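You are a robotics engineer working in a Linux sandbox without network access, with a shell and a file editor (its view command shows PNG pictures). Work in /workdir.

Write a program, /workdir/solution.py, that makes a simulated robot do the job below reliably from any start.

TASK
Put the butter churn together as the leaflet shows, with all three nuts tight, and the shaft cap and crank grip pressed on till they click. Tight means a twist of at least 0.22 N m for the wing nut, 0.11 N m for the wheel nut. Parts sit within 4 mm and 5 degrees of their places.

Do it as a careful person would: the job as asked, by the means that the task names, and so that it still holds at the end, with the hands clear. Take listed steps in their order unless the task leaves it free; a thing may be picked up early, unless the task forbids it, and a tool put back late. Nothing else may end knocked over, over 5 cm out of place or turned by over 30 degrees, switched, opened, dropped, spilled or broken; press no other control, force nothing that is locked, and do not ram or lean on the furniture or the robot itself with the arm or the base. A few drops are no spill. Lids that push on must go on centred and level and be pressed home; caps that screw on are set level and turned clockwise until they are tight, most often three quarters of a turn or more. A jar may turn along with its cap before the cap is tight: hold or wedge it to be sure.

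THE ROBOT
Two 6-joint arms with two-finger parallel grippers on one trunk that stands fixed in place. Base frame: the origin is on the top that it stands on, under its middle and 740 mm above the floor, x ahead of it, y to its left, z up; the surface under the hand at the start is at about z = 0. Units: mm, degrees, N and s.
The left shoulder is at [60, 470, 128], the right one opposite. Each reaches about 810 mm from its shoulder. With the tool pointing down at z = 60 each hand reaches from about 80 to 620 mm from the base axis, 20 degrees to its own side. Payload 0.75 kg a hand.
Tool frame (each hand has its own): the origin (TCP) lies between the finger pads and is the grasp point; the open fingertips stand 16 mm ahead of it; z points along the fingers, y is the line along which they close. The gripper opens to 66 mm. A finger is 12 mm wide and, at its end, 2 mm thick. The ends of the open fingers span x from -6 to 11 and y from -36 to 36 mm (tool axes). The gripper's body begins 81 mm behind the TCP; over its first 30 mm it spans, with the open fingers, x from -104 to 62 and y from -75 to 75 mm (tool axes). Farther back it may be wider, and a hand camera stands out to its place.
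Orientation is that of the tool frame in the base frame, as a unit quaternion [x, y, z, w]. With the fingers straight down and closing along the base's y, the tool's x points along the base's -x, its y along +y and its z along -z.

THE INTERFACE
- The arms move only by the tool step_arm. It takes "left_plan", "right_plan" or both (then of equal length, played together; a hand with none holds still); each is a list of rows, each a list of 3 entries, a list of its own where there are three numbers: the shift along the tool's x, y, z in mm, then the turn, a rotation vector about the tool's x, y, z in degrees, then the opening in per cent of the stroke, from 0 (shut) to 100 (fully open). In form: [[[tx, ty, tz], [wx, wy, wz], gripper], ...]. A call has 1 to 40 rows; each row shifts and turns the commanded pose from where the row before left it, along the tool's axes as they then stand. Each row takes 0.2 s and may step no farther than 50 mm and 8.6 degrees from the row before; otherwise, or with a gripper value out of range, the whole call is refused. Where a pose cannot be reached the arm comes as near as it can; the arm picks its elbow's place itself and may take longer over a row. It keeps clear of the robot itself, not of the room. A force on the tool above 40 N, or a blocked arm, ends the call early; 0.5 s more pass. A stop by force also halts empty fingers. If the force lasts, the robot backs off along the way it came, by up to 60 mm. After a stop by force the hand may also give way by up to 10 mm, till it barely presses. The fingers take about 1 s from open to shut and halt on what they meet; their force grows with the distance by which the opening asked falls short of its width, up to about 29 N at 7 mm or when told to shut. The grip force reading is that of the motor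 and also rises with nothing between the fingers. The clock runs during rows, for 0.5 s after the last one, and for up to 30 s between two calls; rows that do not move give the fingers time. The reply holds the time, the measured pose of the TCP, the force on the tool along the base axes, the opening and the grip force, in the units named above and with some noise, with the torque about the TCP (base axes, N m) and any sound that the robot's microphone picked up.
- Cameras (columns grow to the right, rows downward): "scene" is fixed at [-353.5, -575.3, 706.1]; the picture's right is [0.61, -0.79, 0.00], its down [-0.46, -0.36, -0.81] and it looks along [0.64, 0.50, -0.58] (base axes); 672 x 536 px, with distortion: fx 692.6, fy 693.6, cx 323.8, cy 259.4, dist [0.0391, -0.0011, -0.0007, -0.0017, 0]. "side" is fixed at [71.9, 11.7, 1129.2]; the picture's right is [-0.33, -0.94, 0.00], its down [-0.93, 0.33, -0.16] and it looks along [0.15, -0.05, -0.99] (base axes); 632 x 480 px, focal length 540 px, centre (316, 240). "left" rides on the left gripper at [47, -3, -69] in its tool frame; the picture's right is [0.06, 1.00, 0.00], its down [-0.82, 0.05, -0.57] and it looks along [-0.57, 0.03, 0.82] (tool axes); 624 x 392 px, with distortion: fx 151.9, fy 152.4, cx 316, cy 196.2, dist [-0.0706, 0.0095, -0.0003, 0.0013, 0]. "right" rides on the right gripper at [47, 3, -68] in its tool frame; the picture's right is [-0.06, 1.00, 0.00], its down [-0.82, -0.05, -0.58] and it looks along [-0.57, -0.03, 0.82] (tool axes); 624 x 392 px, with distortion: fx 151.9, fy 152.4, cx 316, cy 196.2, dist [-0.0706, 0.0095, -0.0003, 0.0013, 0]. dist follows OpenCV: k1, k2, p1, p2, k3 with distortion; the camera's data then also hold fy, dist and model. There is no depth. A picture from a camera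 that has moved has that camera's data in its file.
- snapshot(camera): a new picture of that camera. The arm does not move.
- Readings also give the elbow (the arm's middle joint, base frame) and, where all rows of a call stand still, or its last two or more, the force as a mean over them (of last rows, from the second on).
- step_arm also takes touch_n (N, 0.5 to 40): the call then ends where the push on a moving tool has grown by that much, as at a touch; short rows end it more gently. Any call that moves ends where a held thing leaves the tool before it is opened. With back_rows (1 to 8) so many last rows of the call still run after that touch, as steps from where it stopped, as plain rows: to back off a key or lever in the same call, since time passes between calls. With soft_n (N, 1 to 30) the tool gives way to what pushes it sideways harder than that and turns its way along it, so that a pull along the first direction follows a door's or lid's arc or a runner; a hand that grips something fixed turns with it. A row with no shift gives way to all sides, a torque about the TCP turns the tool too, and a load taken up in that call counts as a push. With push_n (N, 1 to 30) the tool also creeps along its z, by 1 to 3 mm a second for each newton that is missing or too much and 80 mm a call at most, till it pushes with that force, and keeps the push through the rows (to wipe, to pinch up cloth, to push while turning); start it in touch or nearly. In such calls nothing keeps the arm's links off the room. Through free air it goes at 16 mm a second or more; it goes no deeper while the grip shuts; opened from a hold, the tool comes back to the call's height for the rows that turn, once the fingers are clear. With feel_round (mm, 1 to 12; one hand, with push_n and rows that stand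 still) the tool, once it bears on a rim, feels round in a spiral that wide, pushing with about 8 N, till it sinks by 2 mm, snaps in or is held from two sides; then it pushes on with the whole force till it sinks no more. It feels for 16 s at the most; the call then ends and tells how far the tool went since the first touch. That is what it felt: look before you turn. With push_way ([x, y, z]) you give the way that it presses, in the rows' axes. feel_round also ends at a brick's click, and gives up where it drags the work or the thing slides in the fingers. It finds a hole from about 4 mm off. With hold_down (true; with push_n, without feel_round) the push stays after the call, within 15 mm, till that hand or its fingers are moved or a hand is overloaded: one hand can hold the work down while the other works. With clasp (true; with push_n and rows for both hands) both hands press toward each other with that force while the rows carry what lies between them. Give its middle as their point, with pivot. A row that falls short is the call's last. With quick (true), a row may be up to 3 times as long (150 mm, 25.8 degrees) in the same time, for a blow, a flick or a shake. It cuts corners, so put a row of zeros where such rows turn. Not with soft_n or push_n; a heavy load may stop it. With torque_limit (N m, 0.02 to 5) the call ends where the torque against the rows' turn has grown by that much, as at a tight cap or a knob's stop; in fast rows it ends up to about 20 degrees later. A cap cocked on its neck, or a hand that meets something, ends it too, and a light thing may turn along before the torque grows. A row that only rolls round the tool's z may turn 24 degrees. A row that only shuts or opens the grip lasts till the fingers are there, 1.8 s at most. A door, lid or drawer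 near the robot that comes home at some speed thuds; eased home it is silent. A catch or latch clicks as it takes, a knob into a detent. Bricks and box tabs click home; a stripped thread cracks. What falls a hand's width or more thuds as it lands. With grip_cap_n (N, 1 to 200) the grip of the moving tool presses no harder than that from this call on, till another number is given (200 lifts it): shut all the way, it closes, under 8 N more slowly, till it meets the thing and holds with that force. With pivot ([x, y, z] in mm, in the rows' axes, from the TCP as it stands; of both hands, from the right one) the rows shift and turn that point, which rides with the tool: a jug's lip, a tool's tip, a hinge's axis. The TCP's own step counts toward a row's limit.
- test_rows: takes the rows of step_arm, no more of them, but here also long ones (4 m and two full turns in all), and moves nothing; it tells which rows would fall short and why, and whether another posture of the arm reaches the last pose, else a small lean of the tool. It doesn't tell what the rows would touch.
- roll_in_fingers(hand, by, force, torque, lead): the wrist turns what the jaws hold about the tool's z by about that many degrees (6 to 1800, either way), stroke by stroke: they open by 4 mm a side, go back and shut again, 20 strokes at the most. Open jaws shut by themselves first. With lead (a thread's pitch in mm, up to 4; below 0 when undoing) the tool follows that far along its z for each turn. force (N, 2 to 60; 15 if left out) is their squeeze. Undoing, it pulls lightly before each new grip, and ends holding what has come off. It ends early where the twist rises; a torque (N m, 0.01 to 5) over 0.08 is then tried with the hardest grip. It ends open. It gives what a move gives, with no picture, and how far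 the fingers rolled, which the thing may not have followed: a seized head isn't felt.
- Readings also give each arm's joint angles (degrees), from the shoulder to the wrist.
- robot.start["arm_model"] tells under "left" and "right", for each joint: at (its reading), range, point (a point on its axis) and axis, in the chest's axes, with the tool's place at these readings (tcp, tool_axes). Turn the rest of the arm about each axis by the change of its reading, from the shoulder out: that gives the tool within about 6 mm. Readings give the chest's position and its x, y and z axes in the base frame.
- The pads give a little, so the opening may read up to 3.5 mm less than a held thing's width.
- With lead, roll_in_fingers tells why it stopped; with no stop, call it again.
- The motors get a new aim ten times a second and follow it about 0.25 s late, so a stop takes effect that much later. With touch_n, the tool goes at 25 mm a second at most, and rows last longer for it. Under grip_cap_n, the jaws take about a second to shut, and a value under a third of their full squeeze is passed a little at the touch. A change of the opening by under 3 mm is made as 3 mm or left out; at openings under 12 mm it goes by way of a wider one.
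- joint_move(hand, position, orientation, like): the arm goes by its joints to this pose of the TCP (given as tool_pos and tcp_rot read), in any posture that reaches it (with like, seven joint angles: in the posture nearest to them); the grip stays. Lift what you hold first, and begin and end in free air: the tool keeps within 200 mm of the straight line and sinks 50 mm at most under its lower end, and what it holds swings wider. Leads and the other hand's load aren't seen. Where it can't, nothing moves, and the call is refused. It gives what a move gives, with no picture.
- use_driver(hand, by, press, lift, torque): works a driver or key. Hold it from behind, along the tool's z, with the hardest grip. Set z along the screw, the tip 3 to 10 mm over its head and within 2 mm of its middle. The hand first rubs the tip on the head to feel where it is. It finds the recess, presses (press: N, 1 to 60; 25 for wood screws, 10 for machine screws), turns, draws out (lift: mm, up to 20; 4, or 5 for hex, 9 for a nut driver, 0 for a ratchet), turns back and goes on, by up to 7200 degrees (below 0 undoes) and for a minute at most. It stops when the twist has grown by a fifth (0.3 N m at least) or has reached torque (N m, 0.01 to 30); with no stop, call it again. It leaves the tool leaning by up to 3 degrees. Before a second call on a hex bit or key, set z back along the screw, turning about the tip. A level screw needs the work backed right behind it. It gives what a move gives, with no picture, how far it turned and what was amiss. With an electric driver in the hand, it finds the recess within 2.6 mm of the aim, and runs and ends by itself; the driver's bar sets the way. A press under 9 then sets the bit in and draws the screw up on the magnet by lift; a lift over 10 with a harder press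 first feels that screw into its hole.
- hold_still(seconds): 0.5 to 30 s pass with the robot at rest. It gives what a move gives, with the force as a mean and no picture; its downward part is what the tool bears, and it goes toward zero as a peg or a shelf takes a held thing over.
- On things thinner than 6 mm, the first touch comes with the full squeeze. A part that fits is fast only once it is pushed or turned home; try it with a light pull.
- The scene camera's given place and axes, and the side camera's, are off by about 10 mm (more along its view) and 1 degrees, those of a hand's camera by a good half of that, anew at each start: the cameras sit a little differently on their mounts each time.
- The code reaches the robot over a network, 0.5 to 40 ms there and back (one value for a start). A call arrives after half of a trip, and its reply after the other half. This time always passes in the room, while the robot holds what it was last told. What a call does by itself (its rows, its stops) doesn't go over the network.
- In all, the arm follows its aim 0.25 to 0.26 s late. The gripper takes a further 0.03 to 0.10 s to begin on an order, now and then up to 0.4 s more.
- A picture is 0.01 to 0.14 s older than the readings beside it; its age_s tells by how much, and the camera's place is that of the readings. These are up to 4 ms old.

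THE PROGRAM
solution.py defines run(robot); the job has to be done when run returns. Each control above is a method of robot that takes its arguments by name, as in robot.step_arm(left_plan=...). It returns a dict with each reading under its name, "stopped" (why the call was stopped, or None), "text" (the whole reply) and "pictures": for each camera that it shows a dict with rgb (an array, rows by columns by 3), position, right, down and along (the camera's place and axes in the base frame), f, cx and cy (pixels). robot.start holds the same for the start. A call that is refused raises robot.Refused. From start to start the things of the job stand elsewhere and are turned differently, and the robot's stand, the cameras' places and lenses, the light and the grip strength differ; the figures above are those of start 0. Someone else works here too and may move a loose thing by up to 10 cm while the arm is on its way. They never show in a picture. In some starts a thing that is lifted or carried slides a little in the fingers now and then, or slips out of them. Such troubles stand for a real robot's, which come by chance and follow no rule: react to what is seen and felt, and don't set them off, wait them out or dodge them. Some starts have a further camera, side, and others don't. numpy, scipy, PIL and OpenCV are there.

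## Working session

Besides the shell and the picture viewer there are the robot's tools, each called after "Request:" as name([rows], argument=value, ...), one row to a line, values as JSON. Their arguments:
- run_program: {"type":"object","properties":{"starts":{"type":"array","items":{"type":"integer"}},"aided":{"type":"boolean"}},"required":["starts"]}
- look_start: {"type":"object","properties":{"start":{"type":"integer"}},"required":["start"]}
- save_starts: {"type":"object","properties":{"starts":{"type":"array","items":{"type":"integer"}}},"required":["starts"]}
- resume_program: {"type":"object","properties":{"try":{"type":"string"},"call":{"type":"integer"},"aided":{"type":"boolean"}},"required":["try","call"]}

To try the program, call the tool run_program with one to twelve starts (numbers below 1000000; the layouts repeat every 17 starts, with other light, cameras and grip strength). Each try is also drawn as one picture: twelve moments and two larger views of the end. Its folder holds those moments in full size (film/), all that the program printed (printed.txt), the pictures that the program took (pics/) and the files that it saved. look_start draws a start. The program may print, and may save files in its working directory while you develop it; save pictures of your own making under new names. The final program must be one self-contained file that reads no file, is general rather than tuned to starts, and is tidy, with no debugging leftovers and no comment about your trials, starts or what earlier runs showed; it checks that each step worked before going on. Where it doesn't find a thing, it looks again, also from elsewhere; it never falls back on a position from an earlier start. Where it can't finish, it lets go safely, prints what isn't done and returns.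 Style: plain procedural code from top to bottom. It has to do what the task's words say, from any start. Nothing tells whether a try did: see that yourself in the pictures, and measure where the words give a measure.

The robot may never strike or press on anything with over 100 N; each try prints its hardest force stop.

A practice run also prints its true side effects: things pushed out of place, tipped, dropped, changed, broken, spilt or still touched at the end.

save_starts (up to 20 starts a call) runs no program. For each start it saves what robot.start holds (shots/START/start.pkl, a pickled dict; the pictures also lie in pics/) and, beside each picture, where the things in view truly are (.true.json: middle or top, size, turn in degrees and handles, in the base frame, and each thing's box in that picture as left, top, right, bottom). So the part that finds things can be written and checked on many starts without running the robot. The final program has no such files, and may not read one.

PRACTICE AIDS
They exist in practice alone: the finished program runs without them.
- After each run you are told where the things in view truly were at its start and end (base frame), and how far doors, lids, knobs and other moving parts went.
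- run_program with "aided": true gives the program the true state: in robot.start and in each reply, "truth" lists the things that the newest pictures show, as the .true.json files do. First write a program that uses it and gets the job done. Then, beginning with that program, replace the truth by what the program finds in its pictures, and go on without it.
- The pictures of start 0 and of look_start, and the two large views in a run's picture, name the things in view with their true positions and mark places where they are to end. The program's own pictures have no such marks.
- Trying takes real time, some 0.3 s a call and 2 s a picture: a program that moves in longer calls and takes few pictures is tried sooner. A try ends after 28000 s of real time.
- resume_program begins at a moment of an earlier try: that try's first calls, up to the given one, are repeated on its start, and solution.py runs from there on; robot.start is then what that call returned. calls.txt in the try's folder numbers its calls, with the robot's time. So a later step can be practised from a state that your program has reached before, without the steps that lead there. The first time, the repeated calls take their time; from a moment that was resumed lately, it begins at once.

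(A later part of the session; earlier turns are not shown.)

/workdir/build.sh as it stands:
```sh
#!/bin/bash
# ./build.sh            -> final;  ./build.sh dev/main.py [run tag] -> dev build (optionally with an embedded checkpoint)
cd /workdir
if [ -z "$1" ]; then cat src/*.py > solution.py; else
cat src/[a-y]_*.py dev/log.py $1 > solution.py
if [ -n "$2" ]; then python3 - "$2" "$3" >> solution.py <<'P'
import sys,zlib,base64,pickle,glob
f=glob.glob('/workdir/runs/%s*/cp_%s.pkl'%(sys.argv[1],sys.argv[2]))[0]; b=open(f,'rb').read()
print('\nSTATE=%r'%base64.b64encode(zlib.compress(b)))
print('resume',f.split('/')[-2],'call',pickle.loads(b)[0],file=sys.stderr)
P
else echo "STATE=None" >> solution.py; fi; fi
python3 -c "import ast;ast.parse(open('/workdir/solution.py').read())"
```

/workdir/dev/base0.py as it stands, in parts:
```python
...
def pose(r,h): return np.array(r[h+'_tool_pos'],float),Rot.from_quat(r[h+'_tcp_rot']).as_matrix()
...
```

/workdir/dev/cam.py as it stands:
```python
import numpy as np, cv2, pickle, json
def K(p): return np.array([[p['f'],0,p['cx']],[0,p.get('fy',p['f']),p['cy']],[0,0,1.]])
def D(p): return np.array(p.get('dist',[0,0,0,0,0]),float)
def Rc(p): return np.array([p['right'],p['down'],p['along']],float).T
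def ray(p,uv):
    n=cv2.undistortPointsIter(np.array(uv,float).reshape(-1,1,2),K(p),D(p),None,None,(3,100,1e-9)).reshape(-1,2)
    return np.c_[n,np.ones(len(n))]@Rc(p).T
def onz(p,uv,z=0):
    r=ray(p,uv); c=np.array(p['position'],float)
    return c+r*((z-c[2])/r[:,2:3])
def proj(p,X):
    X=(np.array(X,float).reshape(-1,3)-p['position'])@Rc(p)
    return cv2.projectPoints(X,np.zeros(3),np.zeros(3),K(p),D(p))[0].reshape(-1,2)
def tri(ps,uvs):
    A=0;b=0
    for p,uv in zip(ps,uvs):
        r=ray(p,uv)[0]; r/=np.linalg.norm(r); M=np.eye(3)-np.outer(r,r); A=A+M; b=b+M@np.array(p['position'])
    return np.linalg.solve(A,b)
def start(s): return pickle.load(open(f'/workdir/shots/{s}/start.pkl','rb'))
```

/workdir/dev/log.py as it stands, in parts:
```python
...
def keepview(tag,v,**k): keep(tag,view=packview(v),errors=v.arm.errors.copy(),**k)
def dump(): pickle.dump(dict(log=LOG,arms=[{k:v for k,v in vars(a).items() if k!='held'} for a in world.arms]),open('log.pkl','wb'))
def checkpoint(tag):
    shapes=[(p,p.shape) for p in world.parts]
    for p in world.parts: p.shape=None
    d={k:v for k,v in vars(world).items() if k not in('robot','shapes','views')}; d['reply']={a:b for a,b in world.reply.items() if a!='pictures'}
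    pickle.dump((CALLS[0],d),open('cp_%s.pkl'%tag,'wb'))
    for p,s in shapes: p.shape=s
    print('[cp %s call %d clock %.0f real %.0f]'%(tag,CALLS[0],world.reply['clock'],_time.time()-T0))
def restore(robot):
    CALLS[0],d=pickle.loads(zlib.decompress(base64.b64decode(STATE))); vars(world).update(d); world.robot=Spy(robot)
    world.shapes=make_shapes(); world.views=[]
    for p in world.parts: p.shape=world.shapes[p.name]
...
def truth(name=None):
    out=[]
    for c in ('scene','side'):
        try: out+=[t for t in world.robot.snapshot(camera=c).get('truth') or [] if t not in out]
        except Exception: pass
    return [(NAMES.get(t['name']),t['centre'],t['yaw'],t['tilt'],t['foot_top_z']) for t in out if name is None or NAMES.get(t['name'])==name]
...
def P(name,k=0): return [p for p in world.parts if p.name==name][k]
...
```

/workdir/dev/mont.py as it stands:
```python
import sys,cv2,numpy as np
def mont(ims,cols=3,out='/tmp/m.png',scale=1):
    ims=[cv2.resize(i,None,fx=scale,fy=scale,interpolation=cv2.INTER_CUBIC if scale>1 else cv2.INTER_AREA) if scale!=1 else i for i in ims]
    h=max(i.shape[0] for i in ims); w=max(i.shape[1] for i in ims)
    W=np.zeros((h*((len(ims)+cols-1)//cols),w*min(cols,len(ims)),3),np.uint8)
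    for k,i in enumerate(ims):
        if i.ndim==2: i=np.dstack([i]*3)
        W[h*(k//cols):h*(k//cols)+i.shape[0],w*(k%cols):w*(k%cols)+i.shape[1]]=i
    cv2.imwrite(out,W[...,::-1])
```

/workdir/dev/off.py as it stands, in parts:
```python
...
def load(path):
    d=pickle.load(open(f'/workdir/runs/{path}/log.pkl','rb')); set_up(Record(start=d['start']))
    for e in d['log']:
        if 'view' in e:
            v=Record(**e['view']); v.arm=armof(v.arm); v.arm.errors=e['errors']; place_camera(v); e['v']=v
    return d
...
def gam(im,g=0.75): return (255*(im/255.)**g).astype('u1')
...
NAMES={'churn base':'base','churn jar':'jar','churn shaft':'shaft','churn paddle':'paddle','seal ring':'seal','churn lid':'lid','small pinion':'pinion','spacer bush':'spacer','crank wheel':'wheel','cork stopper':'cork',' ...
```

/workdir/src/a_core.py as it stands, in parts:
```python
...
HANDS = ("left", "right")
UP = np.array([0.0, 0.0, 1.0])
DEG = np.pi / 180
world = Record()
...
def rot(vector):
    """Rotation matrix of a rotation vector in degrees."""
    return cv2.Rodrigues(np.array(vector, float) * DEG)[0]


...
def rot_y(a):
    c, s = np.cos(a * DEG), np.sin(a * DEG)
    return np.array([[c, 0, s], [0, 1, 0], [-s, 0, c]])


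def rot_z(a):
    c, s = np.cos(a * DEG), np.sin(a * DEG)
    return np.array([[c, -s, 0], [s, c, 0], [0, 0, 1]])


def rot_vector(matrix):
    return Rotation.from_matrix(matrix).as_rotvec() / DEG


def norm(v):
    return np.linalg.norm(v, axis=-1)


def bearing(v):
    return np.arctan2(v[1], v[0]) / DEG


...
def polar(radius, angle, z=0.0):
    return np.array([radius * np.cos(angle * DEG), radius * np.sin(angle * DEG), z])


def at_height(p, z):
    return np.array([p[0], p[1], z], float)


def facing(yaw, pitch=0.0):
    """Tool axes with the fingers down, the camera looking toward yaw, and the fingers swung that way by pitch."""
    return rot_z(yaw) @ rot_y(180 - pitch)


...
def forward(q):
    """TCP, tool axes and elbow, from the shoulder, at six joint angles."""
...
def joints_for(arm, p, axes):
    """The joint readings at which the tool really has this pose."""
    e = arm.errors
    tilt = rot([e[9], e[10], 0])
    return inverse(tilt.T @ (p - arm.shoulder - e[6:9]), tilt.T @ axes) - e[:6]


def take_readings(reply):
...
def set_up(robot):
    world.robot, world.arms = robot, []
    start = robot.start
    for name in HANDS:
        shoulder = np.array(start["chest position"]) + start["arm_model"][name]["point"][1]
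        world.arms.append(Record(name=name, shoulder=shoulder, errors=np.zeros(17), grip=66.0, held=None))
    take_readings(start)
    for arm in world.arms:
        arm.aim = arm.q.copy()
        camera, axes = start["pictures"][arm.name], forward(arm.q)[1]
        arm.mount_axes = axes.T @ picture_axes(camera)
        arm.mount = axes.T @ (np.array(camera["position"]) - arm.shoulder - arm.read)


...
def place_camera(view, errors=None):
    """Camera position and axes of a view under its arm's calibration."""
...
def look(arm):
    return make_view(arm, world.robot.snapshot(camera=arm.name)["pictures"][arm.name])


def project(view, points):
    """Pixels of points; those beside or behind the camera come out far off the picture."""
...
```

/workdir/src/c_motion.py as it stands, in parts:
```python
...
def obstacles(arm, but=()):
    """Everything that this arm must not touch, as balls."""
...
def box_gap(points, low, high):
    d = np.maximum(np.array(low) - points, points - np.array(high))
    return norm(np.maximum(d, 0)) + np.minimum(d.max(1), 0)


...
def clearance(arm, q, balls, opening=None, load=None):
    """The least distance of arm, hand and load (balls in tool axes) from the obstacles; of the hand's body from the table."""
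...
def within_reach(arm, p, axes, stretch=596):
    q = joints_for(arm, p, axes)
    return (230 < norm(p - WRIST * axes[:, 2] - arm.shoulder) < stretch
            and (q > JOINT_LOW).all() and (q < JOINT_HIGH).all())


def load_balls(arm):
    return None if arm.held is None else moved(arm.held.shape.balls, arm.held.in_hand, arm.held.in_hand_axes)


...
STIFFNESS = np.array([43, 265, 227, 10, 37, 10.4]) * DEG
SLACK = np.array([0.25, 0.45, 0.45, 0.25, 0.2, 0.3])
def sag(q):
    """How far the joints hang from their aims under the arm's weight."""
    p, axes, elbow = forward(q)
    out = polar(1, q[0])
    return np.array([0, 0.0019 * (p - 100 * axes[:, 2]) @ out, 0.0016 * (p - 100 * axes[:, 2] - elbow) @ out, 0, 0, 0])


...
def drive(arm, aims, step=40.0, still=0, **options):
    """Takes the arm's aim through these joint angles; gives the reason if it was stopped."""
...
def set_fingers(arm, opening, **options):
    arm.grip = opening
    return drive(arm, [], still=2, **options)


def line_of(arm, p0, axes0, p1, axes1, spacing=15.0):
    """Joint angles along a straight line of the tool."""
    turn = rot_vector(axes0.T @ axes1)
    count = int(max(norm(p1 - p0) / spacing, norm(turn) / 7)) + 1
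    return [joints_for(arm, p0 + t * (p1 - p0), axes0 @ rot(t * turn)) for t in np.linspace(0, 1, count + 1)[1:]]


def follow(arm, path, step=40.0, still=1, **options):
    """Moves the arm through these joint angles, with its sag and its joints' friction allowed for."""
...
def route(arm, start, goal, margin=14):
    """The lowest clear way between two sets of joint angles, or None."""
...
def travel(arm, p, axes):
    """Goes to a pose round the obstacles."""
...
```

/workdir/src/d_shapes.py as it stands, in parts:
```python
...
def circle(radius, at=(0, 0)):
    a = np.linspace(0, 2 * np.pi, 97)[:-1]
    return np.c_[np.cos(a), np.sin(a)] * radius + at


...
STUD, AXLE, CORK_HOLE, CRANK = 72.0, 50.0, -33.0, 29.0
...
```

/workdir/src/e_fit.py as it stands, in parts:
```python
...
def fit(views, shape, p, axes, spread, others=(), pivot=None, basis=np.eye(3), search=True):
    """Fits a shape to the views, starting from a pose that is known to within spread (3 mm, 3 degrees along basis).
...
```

Request:
resume_program(try="008_start9", call=70, aided=true)

```text
start 9: the program ran to its end; ended at 294 s after 121 calls; force stops 0; side effects: none; picture: runs/009_start9/film.png
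truly, at the start (base frame, mm): churn base middle [330.0, 13.0, 74.0], turned -93.0 degrees; churn jar middle [329.0, 239.0, 56.0], turned -6.0 degrees; churn shaft middle [450.0, 180.0, 83.0], turned -90.0 degrees; churn paddle middle [545.0, 288.0, 15.0], turned -66.0 degrees; churn paddle middle [499.0, 448.0, 15.0], turned 19.0 degrees; seal ring middle [338.0, 422.0, 7.0], turned 133.0 degrees; churn lid middle [302.0, -211.0, 28.0], turned -90.0 degrees; small pinion middle [418.0, -346.0, 8.0], turned 45.0 degrees; spacer bush middle [430.0, -228.0, 6.0], turned 157.0 degrees; crank wheel middle [609.0, -457.0, 14.0], turned 40.0 degrees; cork stopper middle [221.0, 174.0, 13.0], turned 16.0 degrees; wing nut middle [448.0, -28.0, 8.0], turned 122.0 degrees; wing nut middle [511.0, -425.0, 8.0], turned 8.0 degrees; shaft cap middle [200.0, 292.0, 8.0], turned -69.0 degrees; wheel nut middle [593.0, -309.0, 11.0], turned -77.0 degrees; crank grip middle [130.0, -68.0, 10.0], turned 177.0 degrees
truly, at the end (base frame, mm): churn base middle [330.0, 13.0, 74.0], turned -93.0 degrees; churn jar middle [329.0, 239.0, 56.0], turned -6.0 degrees; churn shaft middle [450.0, 180.0, 83.0], turned -90.0 degrees; churn paddle middle [545.0, 288.0, 15.0], turned -66.0 degrees; churn paddle middle [499.0, 448.0, 15.0], turned 19.0 degrees; seal ring middle [338.0, 422.0, 7.0], turned 133.0 degrees; churn lid middle [302.0, -211.0, 28.0], turned -90.0 degrees; small pinion middle [418.0, -346.0, 8.0], turned 45.0 degrees; spacer bush middle [430.0, -228.0, 6.0], turned 157.0 degrees; crank wheel middle [609.0, -457.0, 14.0], turned 40.0 degrees; cork stopper middle [221.0, 174.0, 13.0], turned 16.0 degrees; wing nut middle [448.0, -28.0, 8.0], turned 122.0 degrees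; wing nut middle [511.0, -425.0, 8.0], turned 8.0 degrees; shaft cap middle [200.0, 292.0, 8.0], turned -69.0 degrees; wheel nut middle [593.0, -309.0, 11.0], turned -77.0 degrees; crank grip middle [130.0, -68.0, 10.0], turned 177.0 degrees
  -2.61]
 [ -0.25  -0.25  -0.41  -0.31  -0.19  -0.27  -0.21  -0.31  -0.32  -0.18]
 [ -1.87  -1.27  -3.49  -2.17  -2.99  -2.49  -2.27  -1.77  -2.69  -1.47]
 [ -2.68  -3.34  -0.69  -2.52  -1.71  -2.56  -2.13  -3.1   -2.08  -4.22]
 [ -0.23   0.7   -0.15  -0.38   0.02   0.03   0.61   0.04  -0.12  -0.68]
 [ -2.5   -2.61  -2.5   -2.5   -1.3   -2.2   -2.5   -2.2   -2.5   -2.11]]
down10 None
[[-0.87 -0.87 -0.94 -1.55 -0.68 -1.07 -1.31 -0.89 -1.28 -1.35]
 [-0.26 -0.26 -0.4  -0.2  -0.51 -0.34 -0.23 -0.49 -0.32 -0.45]
 [-8.98 -7.98 -7.78 -8.9  -6.96 -7.68 -8.06 -6.54 -8.88 -7.48]
 [-3.12 -2.9  -3.3  -3.31 -2.9  -3.24 -3.14 -3.24 -3.05 -3.08]
 [-0.27 -0.29 -0.34 -0.34 -0.29 -0.53 -0.49 -0.53 -0.46 -0.37]
 [-1.57 -0.47 -1.97 -0.79 -0.08 -0.5  -0.47 -1.2   0.62 -0.18]
 [-1.84 -4.39 -3.02 -4.44 -6.1  -4.17 -4.54 -4.78 -5.06 -4.48]
 [ 0.39  0.1  -0.46  0.51  0.98  0.08 -0.37 -0.89  0.18  0.93]
 [-3.   -3.51 -3.3  -3.31 -2.51 -3.11 -3.61 -3.11 -1.51 -1.51]]
down10s None
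[[-1.63 -1.21 -1.24 -1.59 -0.89 -1.22 -1.63 -1.55 -1.46 -1.17]
 [-0.56 -0.51 -0.41 -0.65 -0.49 -0.51 -0.56 -0.75 -0.39 -0.6 ]
 [-8.38 -6.44 -6.94 -8.58 -6.24 -7.48 -7.88 -7.14 -6.34 -6.54]
 [-3.12 -3.05 -3.56 -2.75 -3.39 -3.47 -3.11 -2.83 -3.3  -3.53]
 [-0.28 -0.47 -0.55 -0.67 -0.7  -0.51 -0.59 -0.48 -0.66 -0.33]
 [ 0.82  0.42 -1.4   1.46  0.52  0.   -0.38  0.92  0.02  0.22]
 [-5.12 -5.54 -3.07 -5.67 -5.38 -4.13 -3.83 -4.79 -4.37 -4.24]
 [ 0.05  0.33  0.27  0.39 -1.    0.84  0.31  0.6   0.33  0.27]
 [-3.11 -2.11 -2.2  -2.51 -3.31 -1.31 -2.91 -2.11 -2.41 -2.71]]
touch None
[[-1.53 -1.38 -0.67 -1.12 -1.63 -1.18 -1.49 -1.59 -1.24 -1.6 ]
 [-0.84 -0.36 -0.51 -0.48 -0.56 -0.61 -0.62 -0.66 -0.42 -0.66]
 [-7.68 -6.76 -4.62 -5.94 -7.88 -7.46 -6.94 -7.16 -5.34 -7.78]
 [-3.59 -3.33 -3.14 -3.46 -3.65 -3.28 -3.46 -3.83 -3.68 -3.56]
 [-0.46 -0.57 -0.5  -0.52 -0.59 -0.45 -0.52 -0.66 -0.5  -0.55]
 [ 0.12 -0.47  0.44 -0.18 -0.58  1.12  1.02 -0.87  0.02 -0.08]
 [-3.92 -4.69 -5.51 -4.28 -5.23 -5.64 -5.88 -3.66 -5.01 -5.03]
 [-0.04  0.32  0.23  0.36  0.65  0.61  0.1  -0.16  0.63  0.09]
 [-1.71 -2.71 -2.01 -2.71 -2.21 -1.81 -2.51 -2.01 -2.41 -2.31]]
steps
[[-3.36 -3.48 -3.48 -3.29 -2.97 -3.51 -3.51 -2.85 -3.04 -3.8 ]
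 [-0.48 -0.74 -0.74 -0.66 -0.65 -0.65 -0.65 -0.71 -0.78 -0.76]
 [ 2.46  3.64  4.04  4.74  7.36  7.86  7.96 11.04 11.04 11.04]
 [-4.94 -5.43 -4.91 -5.6  -7.11 -6.03 -5.51 -6.76 -3.65 -5.95]
 [ 0.44 -0.27  0.34  0.2  -0.34  0.79  0.23 -0.11  0.38  0.29]
 [-2.91 -3.11 -2.91 -3.21 -2.21 -2.41 -2.21 -2.01 -1.31 -1.41]]
```

```bash
cd /workdir && head -28 runs/009_start9/printed.txt; tail -3 runs/009_start9/calls.txt
```

```text
zero
[[-0.13 -0.13 -0.21 -0.31 -0.18 -0.27 -0.37 -0.37 -0.46 -0.46]
 [ 0.06  0.06  0.02 -0.02 -0.07 -0.11 -0.15 -0.15 -0.18 -0.18]
 [-0.4  -0.5  -0.48 -0.48 -0.48 -0.48 -0.48 -0.48 -0.48 -0.58]
 [ 9.27  9.09  9.04  8.52  8.12  8.3   7.49  6.51  6.44  6.14]
 [-0.36  0.43 -0.02 -0.63 -0.99 -0.6   0.17 -0.08 -0.75 -0.22]
 [ 2.31  4.01  3.21  2.11  3.01  2.91  3.81  2.81  1.61  1.51]]
tiny
[[-0.56 -0.56 -0.65 -0.65 -0.68 -0.81 -0.81 -0.91 -0.91 -0.91]
 [-0.22 -0.22 -0.26 -0.26 -0.17 -0.11 -0.11 -0.15 -0.15 -0.15]
 [-0.58 -0.58 -0.58 -0.58 -0.58 -0.68 -0.68 -0.68 -0.68 -0.68]
 [ 6.69  7.04  5.94  6.38  5.02  6.26  5.45  5.56  4.88  5.68]
 [-0.55 -0.64  0.03 -0.88  0.23  0.04 -0.36  0.21 -0.25 -0.71]
 [ 1.71  2.21  1.81  2.41  2.41  2.01  1.41  1.91  1.61  1.41]]
tiny10
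[[-1.   -1.09 -1.19 -1.28 -1.28 -1.32 -1.35 -1.44 -1.44 -1.44]
 [-0.18 -0.22 -0.26 -0.29 -0.29 -0.2  -0.11 -0.15 -0.14 -0.14]
 [-0.58 -0.58 -0.48 -0.38 -0.38 -0.48 -0.38 -0.28 -0.18 -0.18]
 [ 4.39  4.72  3.27  3.2   2.17  2.62  2.69  2.55  2.5   0.77]
 [-0.96 -0.1  -0.51 -0.33 -0.7   0.1  -0.09  0.29  0.16  0.81]
 [ 1.31  0.51  2.01  1.41  0.2   0.9   0.2   0.4  -0.3   0.1 ]]
down1 None
[[ -0.52  -0.43  -0.37  -0.84  -0.87  -0.97  -1.    -0.84  -0.85  -1.04]
 [ -0.34  -0.29  -0.17  -0.35  -0.26  -0.3   -0.2   -0.35  -0.04  -0.11]
 [ -9.48  -9.78  -8.98  -9.78  -9.77 -10.47  -8.58  -8.68  -9.08  -9.48]
 [ -2.26  -2.26  -2.96  -2.67  -2.93  -2.58  -2.7   -2.67  -2.99  -2.61]
 [ -0.25  -0.25  -0.41  -0.31  -0.19  -0.27  -0.21  -0.31  -0.32  -0.18]
 [ -1.87  -1.27  -3.49  -2.17  -2.99  -2.49  -2.27  -1.77  -2.69  -1.47]
189 292.6 s step_arm
190 293.4 s step_arm
191 294.1 s step_arm
```

```bash
cd /workdir/dev && cat > t17.py <<'E'
from off import *
ims=[]
for run in('007_start5','007_start9'):
    d=load(run)
    for h in HANDS:
        es=[e for e in d['log'] if 'v' in e and e['v'].arm.name==h and e['tag'] not in('cal','hand')]
        v=es[0]['v']; v.arm.errors=es[0]['errors']; place_camera(v); print(run,h,v.arm.errors[11:],v.opening,v.arm.mount)
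        med=np.median([e['v'].rgb for e in es[:25]],0).astype('u1'); k=4
        im=cv2.resize(gam(med[140:260,230:400],.6),None,fx=k,fy=k,interpolation=cv2.INTER_CUBIC)
        for s in(1,-1):
            for x,y,z in[(6,33,16),(-6,33,16),(6,35,16),(-6,35,16),(10.8,33,0),(-10.8,33,0),(0,33,0)]:
                u=(project(v,v.p+v.axes@[x,s*y,z])-[230,140]+.5)*k-.5; cv2.circle(im,tuple(int(t) for t in u),2,(255,0,0),-1)
        ims.append(im)
mont(ims,2)
E
python3 t17.py
```

```text
007_start5 left [-0.42 -0.19 -0.01  1.44  0.44 -2.56] 66.0 [ 46.41  -2.73 -68.71]
007_start5 right [-0.47 -0.2  -0.04  1.79  2.58  1.47] 66.0 [ 47.56   2.66 -68.98]
007_start9 left [-0.3  -0.02 -0.05  6.44 -3.86  1.65] 65.9 [ 47.29  -2.95 -68.71]
007_start9 right [ 1.01 -0.71  0.    6.35  5.17 -5.86] 65.9 [ 46.79   3.89 -68.9 ]
```

View /tmp/m.png

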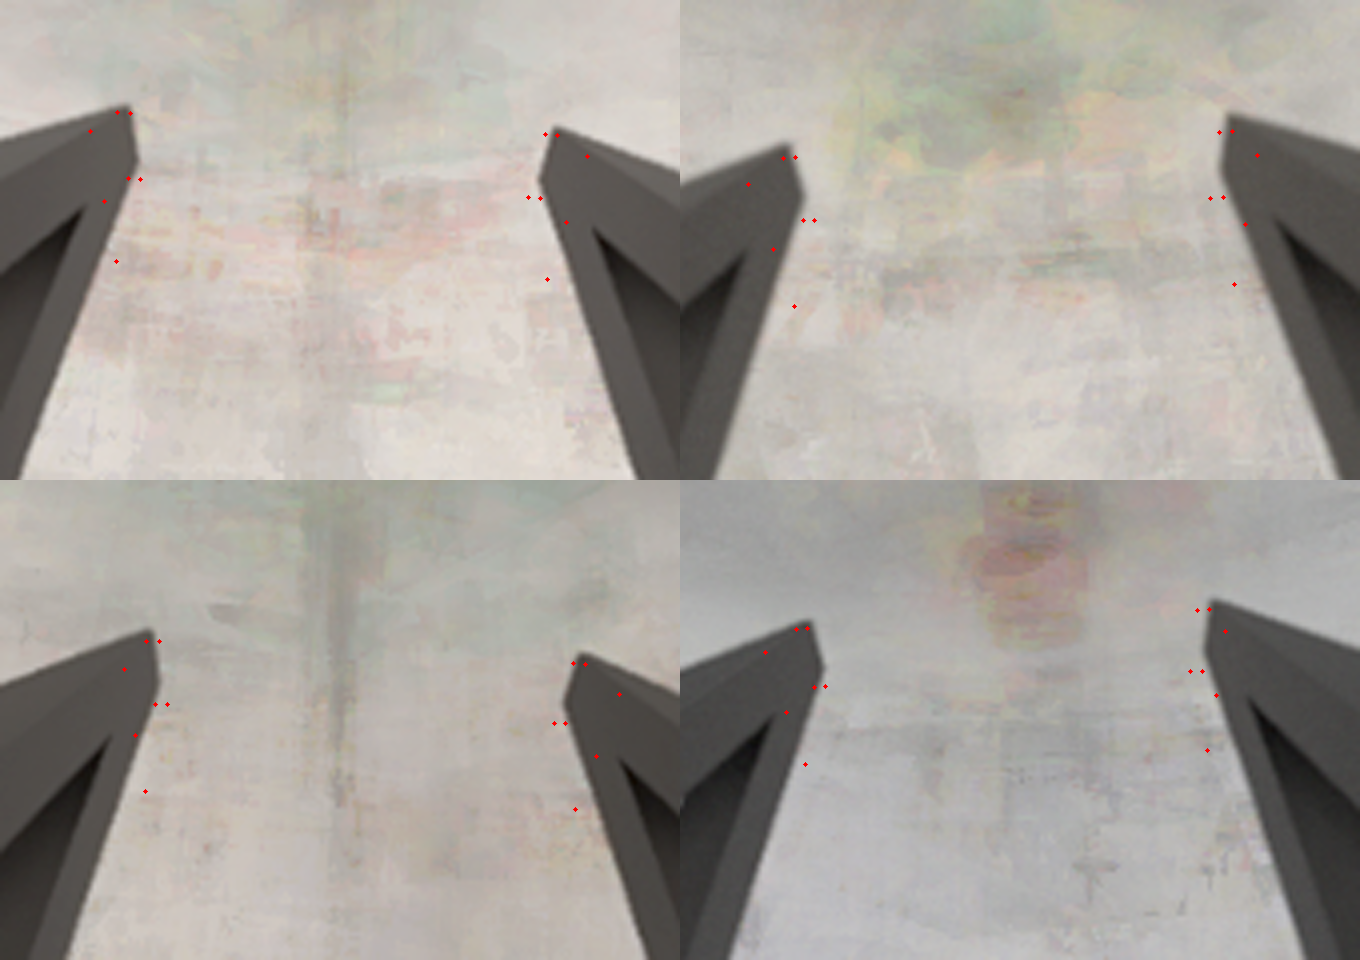

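```bash
cd /workdir
cat > src/f_hands.py <<'E'
# ---------------------------------------------------------------- fine moves

SWINGING = np.array([1, 0, 0, 1, 0, 1], bool)


def jacobian(q):
    """Shift (mm) and turn (degrees) of the tool for each degree of each joint."""
    p, axes, _ = forward(q)
    moves = [forward(q + 0.01 * unit) for unit in np.eye(6)]
    return np.array([np.r_[p1 - p, rot_vector(axes1 @ axes.T)] for p1, axes1, _ in moves]).T / 0.01


def settle(arm, p, axes, tolerance=0.5, point=np.zeros(3), back=10 * UP, tries=6):
    """Comes to a pose again and again along the same way, till a point of the tool is in place within tolerance.

    Each joint then rests on the same side of its friction, and stays there when the tool goes on along that way."""
    goal = joints_for(arm, p, axes)
    retreat = np.where(SWINGING, 0, joints_for(arm, p + back, axes) - goal)
    swing = np.where(SWINGING, 0.9, 0)
    if norm(goal - arm.settled[0]) > 25:
        arm.settled = goal, -sag(goal) - SLACK * np.sign(retreat + swing)
    lead = arm.settled[1]
    for _ in range(tries):
        aim = goal + lead
        drive(arm, [aim + retreat + swing, aim + retreat + swing, aim + retreat, aim + retreat / 2, aim], 6)
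        lead = lead + 0.8 * (goal - arm.q)
        miss = arm.p + arm.axes @ point - p - axes @ point
        along = miss @ back / norm(back)
        if norm(miss) ** 2 - along ** 2 < tolerance ** 2 and abs(along) < 1 + 2 * tolerance:
            break
    arm.settled = goal, lead
    arm.aim_slack = np.where(SWINGING, arm.q - arm.aim, 0)
    return miss


def shift(arm, by, turn=(0, 0, 0), about=None, step=4.0, still=0, **options):
    """Moves the aim by so much, leaving its lead on the arm as it is; the turn is in base axes, about a point."""
    about = arm.p if about is None else about
    count = int(max(norm(by) / 12, norm(turn) / 7)) + 1
    aims = []
    for t in np.linspace(0, 1, count + 1)[1:]:
        swung = rot(t * np.array(turn, float))
        aims.append(arm.aim - arm.q + joints_for(arm, about + t * np.array(by) + swung @ (arm.p - about), swung @ arm.axes))
    return drive(arm, aims, step, still, **options)


def move_to(arm, p, axes=None, step=20.0):
    """Goes along a straight line."""
    return follow(arm, line_of(arm, arm.p, arm.axes, p, arm.axes if axes is None else axes), step)


def strain(arm, force, at):
    """How far the joints' aims must lead for the tool to push with a force at a point."""
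    return jacobian(arm.q).T @ np.r_[force * 1e-3, np.cross(at - arm.p, force) * 1e-3 * DEG] / DEG / STIFFNESS


# ---------------------------------------------------------------- looking closely

def view_poses(arm, target, toward, distance):
    """Tool poses from which the camera sees the target from that direction, the handiest first."""
    eye, poses = target + distance * toward, []
    out = bearing(target - arm.shoulder)
    for yaw in range(-150, 151, 30):
        for pitch in (0, 20, 40, 60):
            axes = facing(out + yaw, 0)
            axes = rot_z(out) @ rot_y(-pitch) @ rot_z(-out) @ axes
            x, y, z = -toward @ axes @ arm.mount_axes
            p = eye - axes @ (arm.mount + arm.errors[14:17])
            if z > 0.5 and -1.0 < y / z < -0.15 and p[2] > 40 and within_reach(arm, p, axes, 590):
                q = joints_for(arm, p, axes)
                poses.append((abs(q - arm.q) @ [1, 1, 1, 0.5, 0.5, 0.3] + 150 * (1 - z) + 0.3 * abs(q[3]), p, axes))
    return [pose[1:] for pose in sorted(poses, key=lambda pose: pose[0])]


def look_from(arm, target, azimuths, elevations, distances):
    """A picture of the target from the first of these places that the arm can get to, or None."""
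    balls, load = obstacles(arm), load_balls(arm)
    for distance in distances:
        for azimuth in azimuths:
            for elevation in elevations:
                toward = polar(np.cos(elevation * DEG), azimuth, np.sin(elevation * DEG))
                for p, axes in view_poses(arm, target, toward, distance)[:5]:
                    q = joints_for(arm, p, axes)
                    path = clearance(arm, q, balls, load=load) > 16 and route(arm, arm.q, q)
                    if path and not follow(arm, path, 45):
                        return look(arm)
    return None


def park(arm):
    travel(arm, at_height(arm.shoulder + polar(250, 0), 260), facing(0))


E
sed -i 's/errors=np.zeros(17), grip=66.0, held=None))/errors=np.zeros(17), grip=66.0, held=None,\n                                 settled=(np.zeros(6), np.zeros(6))))/' src/a_core.py
cat > dev/m3.py <<'E'
def run(robot):
    restore(robot); L,R=world.arms; rb=world.robot
    for a in world.arms: a.settled=(np.zeros(6),np.zeros(6))
    for p,yaw in (([200,20,200.],-70),([250,300,60.],30),([500,400,60.],-90)):
        travel(L,np.array(p),facing(yaw))
        for k in range(3):
            c=CALLS[0]; g=np.array(p)+np.random.default_rng(k).normal(0,2,3); m=settle(L,g,facing(yaw)); n=CALLS[0]-c
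            shift(L,-10*UP); print(n,m,L.p-g+10*UP,rot_vector(L.axes@facing(yaw).T))
    b=P('base')
    V=[look_from(L,b.p+30*UP,[az],[50,65],[200]) for az in(100,170)]; V=[v for v in V if v]
    b.p,b.axes,s=fit(V,b.shape,b.p,b.axes,[3,3,0,0,0,3]); print(len(V),b.p,bearing(b.axes[:,0]),s)
    stud=max([b.p+b.axes@[s*STUD,0,0] for s in(1,-1)],key=lambda p:p[1])
    set_fingers(L,30); travel(L,stud+185*UP,facing(-45)); print(settle(L,stud+175*UP,facing(-45),1)); shift(L,-48*UP,step=10); keepview('a',look(L))
    print(L.p-stud); set_fingers(L,0); print(world.reply['text'][:300])
    take_readings(rb.hold_still(seconds=1)); print(L.force)
    for k in range(6):
        shift(L,6*UP); print(L.p-stud,L.force,world.reply['left_moment'],truth('base'))
    keepview('b',look(L)); dump()
E
./build.sh dev/m3.py 008 cal
```

```text
resume 008_start9 call 70
```

Request:
resume_program(try="008_start9", call=70, aided=true)

```text
start 9: the program ran to its end; ended at 262 s after 78 calls; force stops 0; side effects: ch base is still touched; picture: runs/010_start9/film.png
truly, at the start (base frame, mm): churn base middle [330.0, 13.0, 74.0], turned -93.0 degrees; churn jar middle [329.0, 239.0, 56.0], turned -6.0 degrees; churn shaft middle [450.0, 180.0, 83.0], turned -90.0 degrees; churn paddle middle [545.0, 288.0, 15.0], turned -66.0 degrees; churn paddle middle [499.0, 448.0, 15.0], turned 19.0 degrees; seal ring middle [338.0, 422.0, 7.0], turned 133.0 degrees; churn lid middle [302.0, -211.0, 28.0], turned -90.0 degrees; small pinion middle [418.0, -346.0, 8.0], turned 45.0 degrees; spacer bush middle [430.0, -228.0, 6.0], turned 157.0 degrees; crank wheel middle [609.0, -457.0, 14.0], turned 40.0 degrees; cork stopper middle [221.0, 174.0, 13.0], turned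 16.0 degrees; wing nut middle [448.0, -28.0, 8.0], turned 122.0 degrees; wing nut middle [511.0, -425.0, 8.0], turned 8.0 degrees; shaft cap middle [200.0, 292.0, 8.0], turned -69.0 degrees; wheel nut middle [593.0, -309.0, 11.0], turned -77.0 degrees; crank grip middle [130.0, -68.0, 10.0], turned 177.0 degrees
truly, at the end (base frame, mm): churn base middle [327.0, 19.0, 82.0], turned -91.0 degrees; churn jar middle [422.0, 269.0, 56.0], turned -37.0 degrees; churn shaft middle [450.0, 180.0, 83.0], turned -90.0 degrees; churn paddle middle [545.0, 288.0, 15.0], turned -66.0 degrees; churn paddle middle [499.0, 448.0, 15.0], turned 19.0 degrees; seal ring middle [338.0, 422.0, 7.0], turned 133.0 degrees; churn lid middle [302.0, -211.0, 28.0], turned -90.0 degrees; small pinion middle [418.0, -346.0, 8.0], turned 45.0 degrees; spacer bush middle [430.0, -228.0, 6.0], turned 157.0 degrees; crank wheel middle [609.0, -457.0, 14.0], turned 40.0 degrees; cork stopper middle [221.0, 174.0, 13.0], turned 16.0 degrees; wing nut middle [448.0, -28.0, 8.0], turned 122.0 degrees; wing nut middle [511.0, -425.0, 8.0], turned 8.0 degrees; shaft cap middle [200.0, 292.0, 8.0], turned -69.0 degrees; wheel nut middle [593.0, -309.0, 11.0], turned -77.0 degrees; crank grip middle [130.0, -68.0, 10.0], turned 177.0 degrees
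2 [ 0.28 -0.3   1.9 ] [ 0.04 -0.18 -0.44] [0.13 0.17 0.14]
6 [0.61 0.21 1.76] [0.47 0.11 0.66] [-0.14 -0.19 -0.06]
4 [-0.08  0.1  -1.46] [ 0.17 -0.51 -1.03] [ 0.14  0.17 -0.05]
6 [ 0.57 -0.26  0.1 ] [ 0.31 -0.72  0.08] [-0.18 -0.13  0.07]
2 [ 0.01 -0.16  0.18] [ 0.14 -0.71  0.46] [-0.19  0.12  0.07]
3 [-0.3   0.12 -0.44] [-0.16  0.05 -0.43] [-0.01  0.16 -0.1 ]
1 [-0.04  0.37  1.76] [-0.07  0.16  2.05] [0.12 0.12 0.08]
6 [0.29 0.49 0.09] [0.58 0.16 1.61] [ 0.08 -0.34  0.13]
6 [-0.69  0.12  0.03] [ 0.09 -1.17  1.86] [-0.42 -0.33  0.27]
2 [330.88  12.37   0.  ] -92.81604052803678 0.6848478192186148
[ 0.79  0.31 -1.44]
[ -0.44   0.57 126.18]
clock: 254.2
left_tool_pos: [331.3, 88.0, 125.6]
left_tcp_rot: [0.399, 0.916, -0.027, -0.026]
left_contact_force: [1.6, -0.4, 3.8]
left_mean force: [0.21, 0.85, 2.4]
left_moment: [0.12, 0.1, -0.09]
left_opening: 7.6
left_grip_force: 32.8
left_joint angles: [52.9, 24.1, 0.0, 76.1, 4.2, 80.9, 5.1]
lef
[2.4 0.  4.1]
[ -0.71   1.36 123.93] [-2.2  2.9 -6.6] [-0.2, -0.15, -0.05] [('base', [330.0, 13.0, 74.0], -92.0, 0, [0.0, 148.0])]
[ -4.21   2.25 124.35] [ -5.2   6.9 -11. ] [-0.21, -0.09, -0.07] [('base', [328.0, 14.0, 74.0], -91.0, 0, [0.0, 149.0])]
[ -5.67   2.08 127.23] [ -5.    6.8 -13.2] [-0.06, -0.17, -0.01] [('base', [327.0, 15.0, 76.0], -91.0, 1, [0.0, 152.0])]
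[ -5.61   2.46 130.28] [ -4.7   3.3 -13.7] [0.08, -0.17, -0.01] [('base', [327.0, 16.0, 78.0], -91.0, 2, [0.0, 155.0])]
[ -5.56   2.97 133.8 ] [ -4.8   4.  -15.6] [0.04, -0.25, 0.03] [('base', [327.0, 18.0, 79.0], -91.0, 4, [-1.0, 159.0])]
[ -5.62   3.08 138.5 ] [ -4.9   3.6 -15.9] [0.12, -0.19, 0.0] [('base', [327.0, 19.0, 82.0], -91.0, 5, [-1.0, 165.0])]
```

```bash
cd /workdir && cat > dev/t18.py <<'E'
import json,glob,numpy as np
for s in [0,1,19]+list(range(3,17)):
    T={}
    for f in glob.glob(f'/workdir/shots/{s}/pics/*.true.json'):
        d=json.load(open(f)); d=d if isinstance(d,list) else d.get('things',d)
        for t in d:
            if isinstance(t,dict): T[t['name']]=t
    b=T['churn base']; c=np.array(b.get('centre') or b.get('middle'))[:2]; y=np.radians(b['yaw']); ex=np.array([np.cos(y),np.sin(y)]); ey=np.array([-ex[1],ex[0]])
    S=np.array([[60,470],[60,-470]]); D=lambda p:np.linalg.norm(S-p,axis=1).round()
    print(s,c,b['yaw'],'centre',D(c),'studs',D(c+72*ex),D(c-72*ex),'axle',D(c+50*ey),D(c-50*ey))
E
python3 dev/t18.py; ls start0/pics
```

```text
0 [366.   4.] -93.0 centre [557. 564.] studs [617. 503.] [501. 628.] axle [588. 591.] [529. 541.]
1 [322.  83.] -91.0 centre [467. 612.] studs [528. 547.] [411. 678.] axle [498. 634.] [441. 593.]
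19 [225. -70.] -167.0 centre [565. 433.] studs [564. 395.] [574. 478.] axle [615. 393.] [515. 474.]
3 [345.   8.] 163.0 centre [543. 557.] studs [491. 544.] [599. 578.] axle [577. 508.] [511. 605.]
4 [274.  61.] -74.0 centre [462. 573.] studs [532. 518.] [391. 631.] axle [474. 605.] [454. 543.]
5 [290.   0.] -81.0 centre [523. 523.] studs [592. 466.] [455. 584.] axle [540. 554.] [511. 496.]
6 [280.  46.] -102.0 centre [478. 561.] studs [535. 490.] [425. 632.] axle [511. 573.] [448. 554.]
7 [425.  88.] 84.0 centre [528. 667.] studs [485. 732.] [578. 604.] axle [491. 645.] [567. 691.]
8 [320. -46.] -89.0 centre [578. 497.] studs [643. 438.] [514. 559.] axle [601. 526.] [558. 472.]
9 [330.  13.] -93.0 centre [531. 553.] studs [592. 490.] [472. 619.] axle [560. 577.] [505. 533.]
10 [301.  55.] -90.0 centre [480. 578.] studs [543. 513.] [419. 644.] axle [507. 600.] [457. 559.]
11 [410.  31.] -34.0 centre [561. 611.] studs [631. 617.] [493. 614.] axle [549. 661.] [578. 561.]
12 [438.  29.] 124.0 centre [581. 626.] studs [509. 653.] [652. 607.] axle [577. 579.] [589. 674.]
13 [262.  86.] -108.0 centre [434. 592.] studs [487. 520.] [387. 664.] axle [471. 595.] [400. 592.]
14 [ 388. -123.] 77.0 centre [678. 477.] studs [626. 541.] [733. 417.] axle [645. 454.] [712. 505.]
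15 [221.  96.] -166.0 centre [407. 588.] studs [402. 556.] [425. 627.] axle [457. 546.] [358. 632.]
16 [360. -46.] -101.0 centre [597. 519.] studs [653. 455.] [545. 586.] axle [631. 542.] [565. 501.]
000_left.json
000_left.png
000_right.json
000_right.png
000_scene.json
000_scene.png
000_side.json
000_side.png
```

Request:
look_start(start=9)

```text
clock: 0.0
left_tool_pos: [286.9, 15.2, 211.4]
left_tcp_rot: [0.005, 1.0, 0.011, -0.006]
left_contact_force: [0.4, -0.7, -0.2]
left_moment: [-0.05, 0.01, 0.02]
left_opening: 65.9
left_grip_force: 0.2
left_joint angles: [63.4, 35.2, 0.0, 40.8, 0.1, 105.3, 62.8]
left_elbow: [159.0, 272.2, 338.9]
right_tool_pos: [326.3, -260.8, 240.2]
right_tcp_rot: [-0.002, 1.0, -0.005, -0.008]
right_contact_force: [0.1, -0.2, 0.4]
right_moment: [-0.02, 0.02, -0.03]
right_opening: 65.9
right_grip_force: 0.1
right_joint angles: [38.1, -3.2, 0.0, 91.5, 0.1, 92.8, 37.9]
right_elbow: [93.9, -444.0, 431.1]
chest position: [-0.1, -0.0, 128.0]
chest axes: [[1.0, 0.0, 0.0], [0.0, 1.0, 0.0], [0.0, 0.0, 1.0]]
pictures: runs/011_start9/pics/000_scene.png, runs/011_start9/pics/000_right.png, runs/011_start9/pics/000_left.png, runs/011_start9/pics/000_side.png
```

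View /workdir/runs/011_start9/pics/000_side.png

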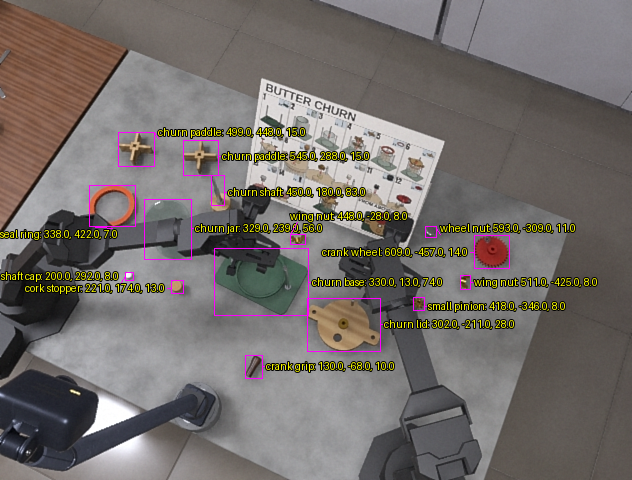

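```bash
cd /workdir && cat dev/leaf.py; ls /tmp/*.png | head -20
```

```text
import sys; sys.path.insert(0,'dev')
from cam import *
L=[e for e in pickle.load(open('runs/003_start0/log.pkl','rb')) if e['kind']=='snap' and e['h']!='side']
def rect(p,y0,y1,s0,s1,k=2.2):
    ys=np.arange(y0,y1,-1/k); ss=np.arange(s1,s0,-1/k)
    Y,Sg=np.meshgrid(ys,ss)
    X=np.stack([565+0.45*Sg+0.05*Y,Y,0.89*Sg],-1)
    uv=proj(p,X.reshape(-1,3)).reshape(*Y.shape,2).astype('f4')
    return cv2.remap(p['rgb'],uv[...,0],uv[...,1],cv2.INTER_CUBIC)
out=[]
for e in L:
    c=e['pic']['position']; print(c)
    s=c[2]/0.89-70
    out.append(rect(e['pic'],c[1]+130,c[1]-130,s-90,s+90))
out=[cv2.resize(o,(572,396)) for o in out]
while len(out)%3: out.append(out[0]*0)
cv2.imwrite('/tmp/m.png',np.vstack([np.hstack(out[i:i+3]) for i in range(0,len(out),3)])[...,::-1])
/tmp/m.png
/tmp/mos.png
```

```bash
cd /workdir
cat > dev/t19.py <<'E'
from off import *
def things(s):
    T={}
    for f in glob.glob(f'/workdir/shots/{s}/pics/*.true.json'):
        d=json.load(open(f)); d=d if isinstance(d,list) else d.get('things',d)
        for t in d:
            if isinstance(t,dict) and t['name'] in NAMES:
                c=t.get('centre') or t.get('middle'); T[t['name'],tuple(c)]=(NAMES[t['name']],np.array(c,float),t['yaw'],max(t['size'][:2]) /2 if t['name']!='crank grip' else 24)
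    return list(T.values())
if __name__=='__main__':
  S=np.array([[60,470,0],[60,-470,0.]])
  for s in [0,1,19]+list(range(3,17)):
    T=things(s); b=[t for t in T if t[0]=='base'][0]; c=at_height(b[1],0); A=rot_z(b[2]); out=[]
    for r in(0,40,80):
        m=c+(S[1]-c)/norm(S[1]-c)*r; e=m+(S[0]-m)/norm(S[0]-m)*max(norm(S[0]-m)-465,0)
        path=np.vstack([np.linspace(c,m,10),np.linspace(m,e,20)]); hit=[]
        for n,p,y,rad in T:
            if n=='base': continue
            g=box_gap((at_height(p,0)-path)@A,(-95,-65,-1),(95,65,1)).min()-(22 if n=='shaft' else 65 if n=='lid' else rad)
            if g<12: hit.append(n+'%d'%g)
        out.append('%d:%s->%s'%(r,','.join(hit),e[:2].round()))
    print(s,len(T),' | '.join(out))
E
cd dev && python3 t19.py
```

```text
0 16 0:seal-12,cap-5,grip-18->[315.  81.] | 40:seal-36,cap-9->[290.  66.] | 80:seal-50,cap-9->[265.  53.]
1 16 0:->[321.  85.] | 40:jar10->[293.  68.] | 80:jar-15->[267.  53.]
19 16 0:shaft-4->[196.  25.] | 40:shaft-3,wing nut5->[177.  20.] | 80:shaft-3,wing nut-17,grip8->[160.  16.]
3 16 0:jar2->[304.  74.] | 40:->[279.  60.] | 80:lid-23,grip-8->[254.  48.]
4 16 0:->[274.  61.] | 40:->[249.  45.] | 80:lid-6,wing nut6->[226.  35.]
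5 16 0:->[264.  52.] | 40:grip-5->[240.  41.] | 80:wing nut6,grip-25->[217.  32.]
6 16 0:->[274.  57.] | 40:lid2->[248.  45.] | 80:lid-31->[225.  35.]
7 16 0:shaft-14,cap-1->[381. 134.] | 40:cork-13,cap-9->[356. 111.] | 80:lid11,cork-14,cap-9->[331.  92.]
8 16 0:jar-53->[269.  55.] | 40:jar-49,seal4,wheel1,grip-6->[245.  44.] | 80:jar-31,seal-14,wheel-32,cap-1,grip-25->[223.  34.]
9 16 0:cork3->[297.  70.] | 40:cork7->[271.  56.] | 80:lid-6->[247.  44.]
10 16 0:->[294.  68.] | 40:->[267.  54.] | 80:->[242.  42.]
11 16 0:jar5,cork11->[350. 106.] | 40:jar-13->[325.  88.] | 80:jar-25->[300.  72.]
12 16 0:shaft9,cap0,grip-25->[363. 117.] | 40:jar11,grip-25->[339.  98.] | 80:grip-3->[314.  81.]
13 16 0:->[262.  86.] | 40:->[248.  48.] | 80:pinion0->[225.  35.]
14 16 0:jar-25,cap11,grip-24->[285.  63.] | 40:jar-45,lid-8,pinion9,grip-25->[262.  51.] | 80:jar-53,lid-38,pinion3,wheel9,grip-18->[240.  41.]
15 16 0:->[221.  96.] | 40:->[210.  58.] | 80:->[197.  26.]
16 16 0:shaft-10->[294.  68.] | 40:jar4,grip-16->[270.  55.] | 80:jar-16,lid-8,grip-25->[246.  44.]
```

```bash
cd /workdir && ls runs/010_start9 runs/010_start9/pics | head -30; du -sh runs; df -h . | tail -1; tail -5 runs/010_start9/calls.txt; python3 - <<'E'
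import pickle
d=pickle.load(open('/workdir/runs/010_start9/log.pkl','rb')); print([(e['tag'],e['call']) for e in d['log']])
E
```

```text
runs/010_start9:
calls.txt
film
film.png
log.pkl
pics
printed.txt
solution.py

runs/010_start9/pics:
150_left.json
150_left.png
153_left.json
153_left.png
158_left.json
158_left.png
162_scene.json
162_scene.png
163_side.json
163_side.png
165_scene.json
165_scene.png
166_side.json
166_side.png
168_scene.json
168_scene.png
169_side.json
169_side.png
171_scene.json
171_scene.png
827M	runs
/dev/vda        252G  2.6G   79G   4% /
144 260.7 s snapshot
145 261.6 s step_arm
146 261.6 s snapshot
147 261.6 s snapshot
148 261.7 s snapshot
[('a', 127), ('b', 148)]
```

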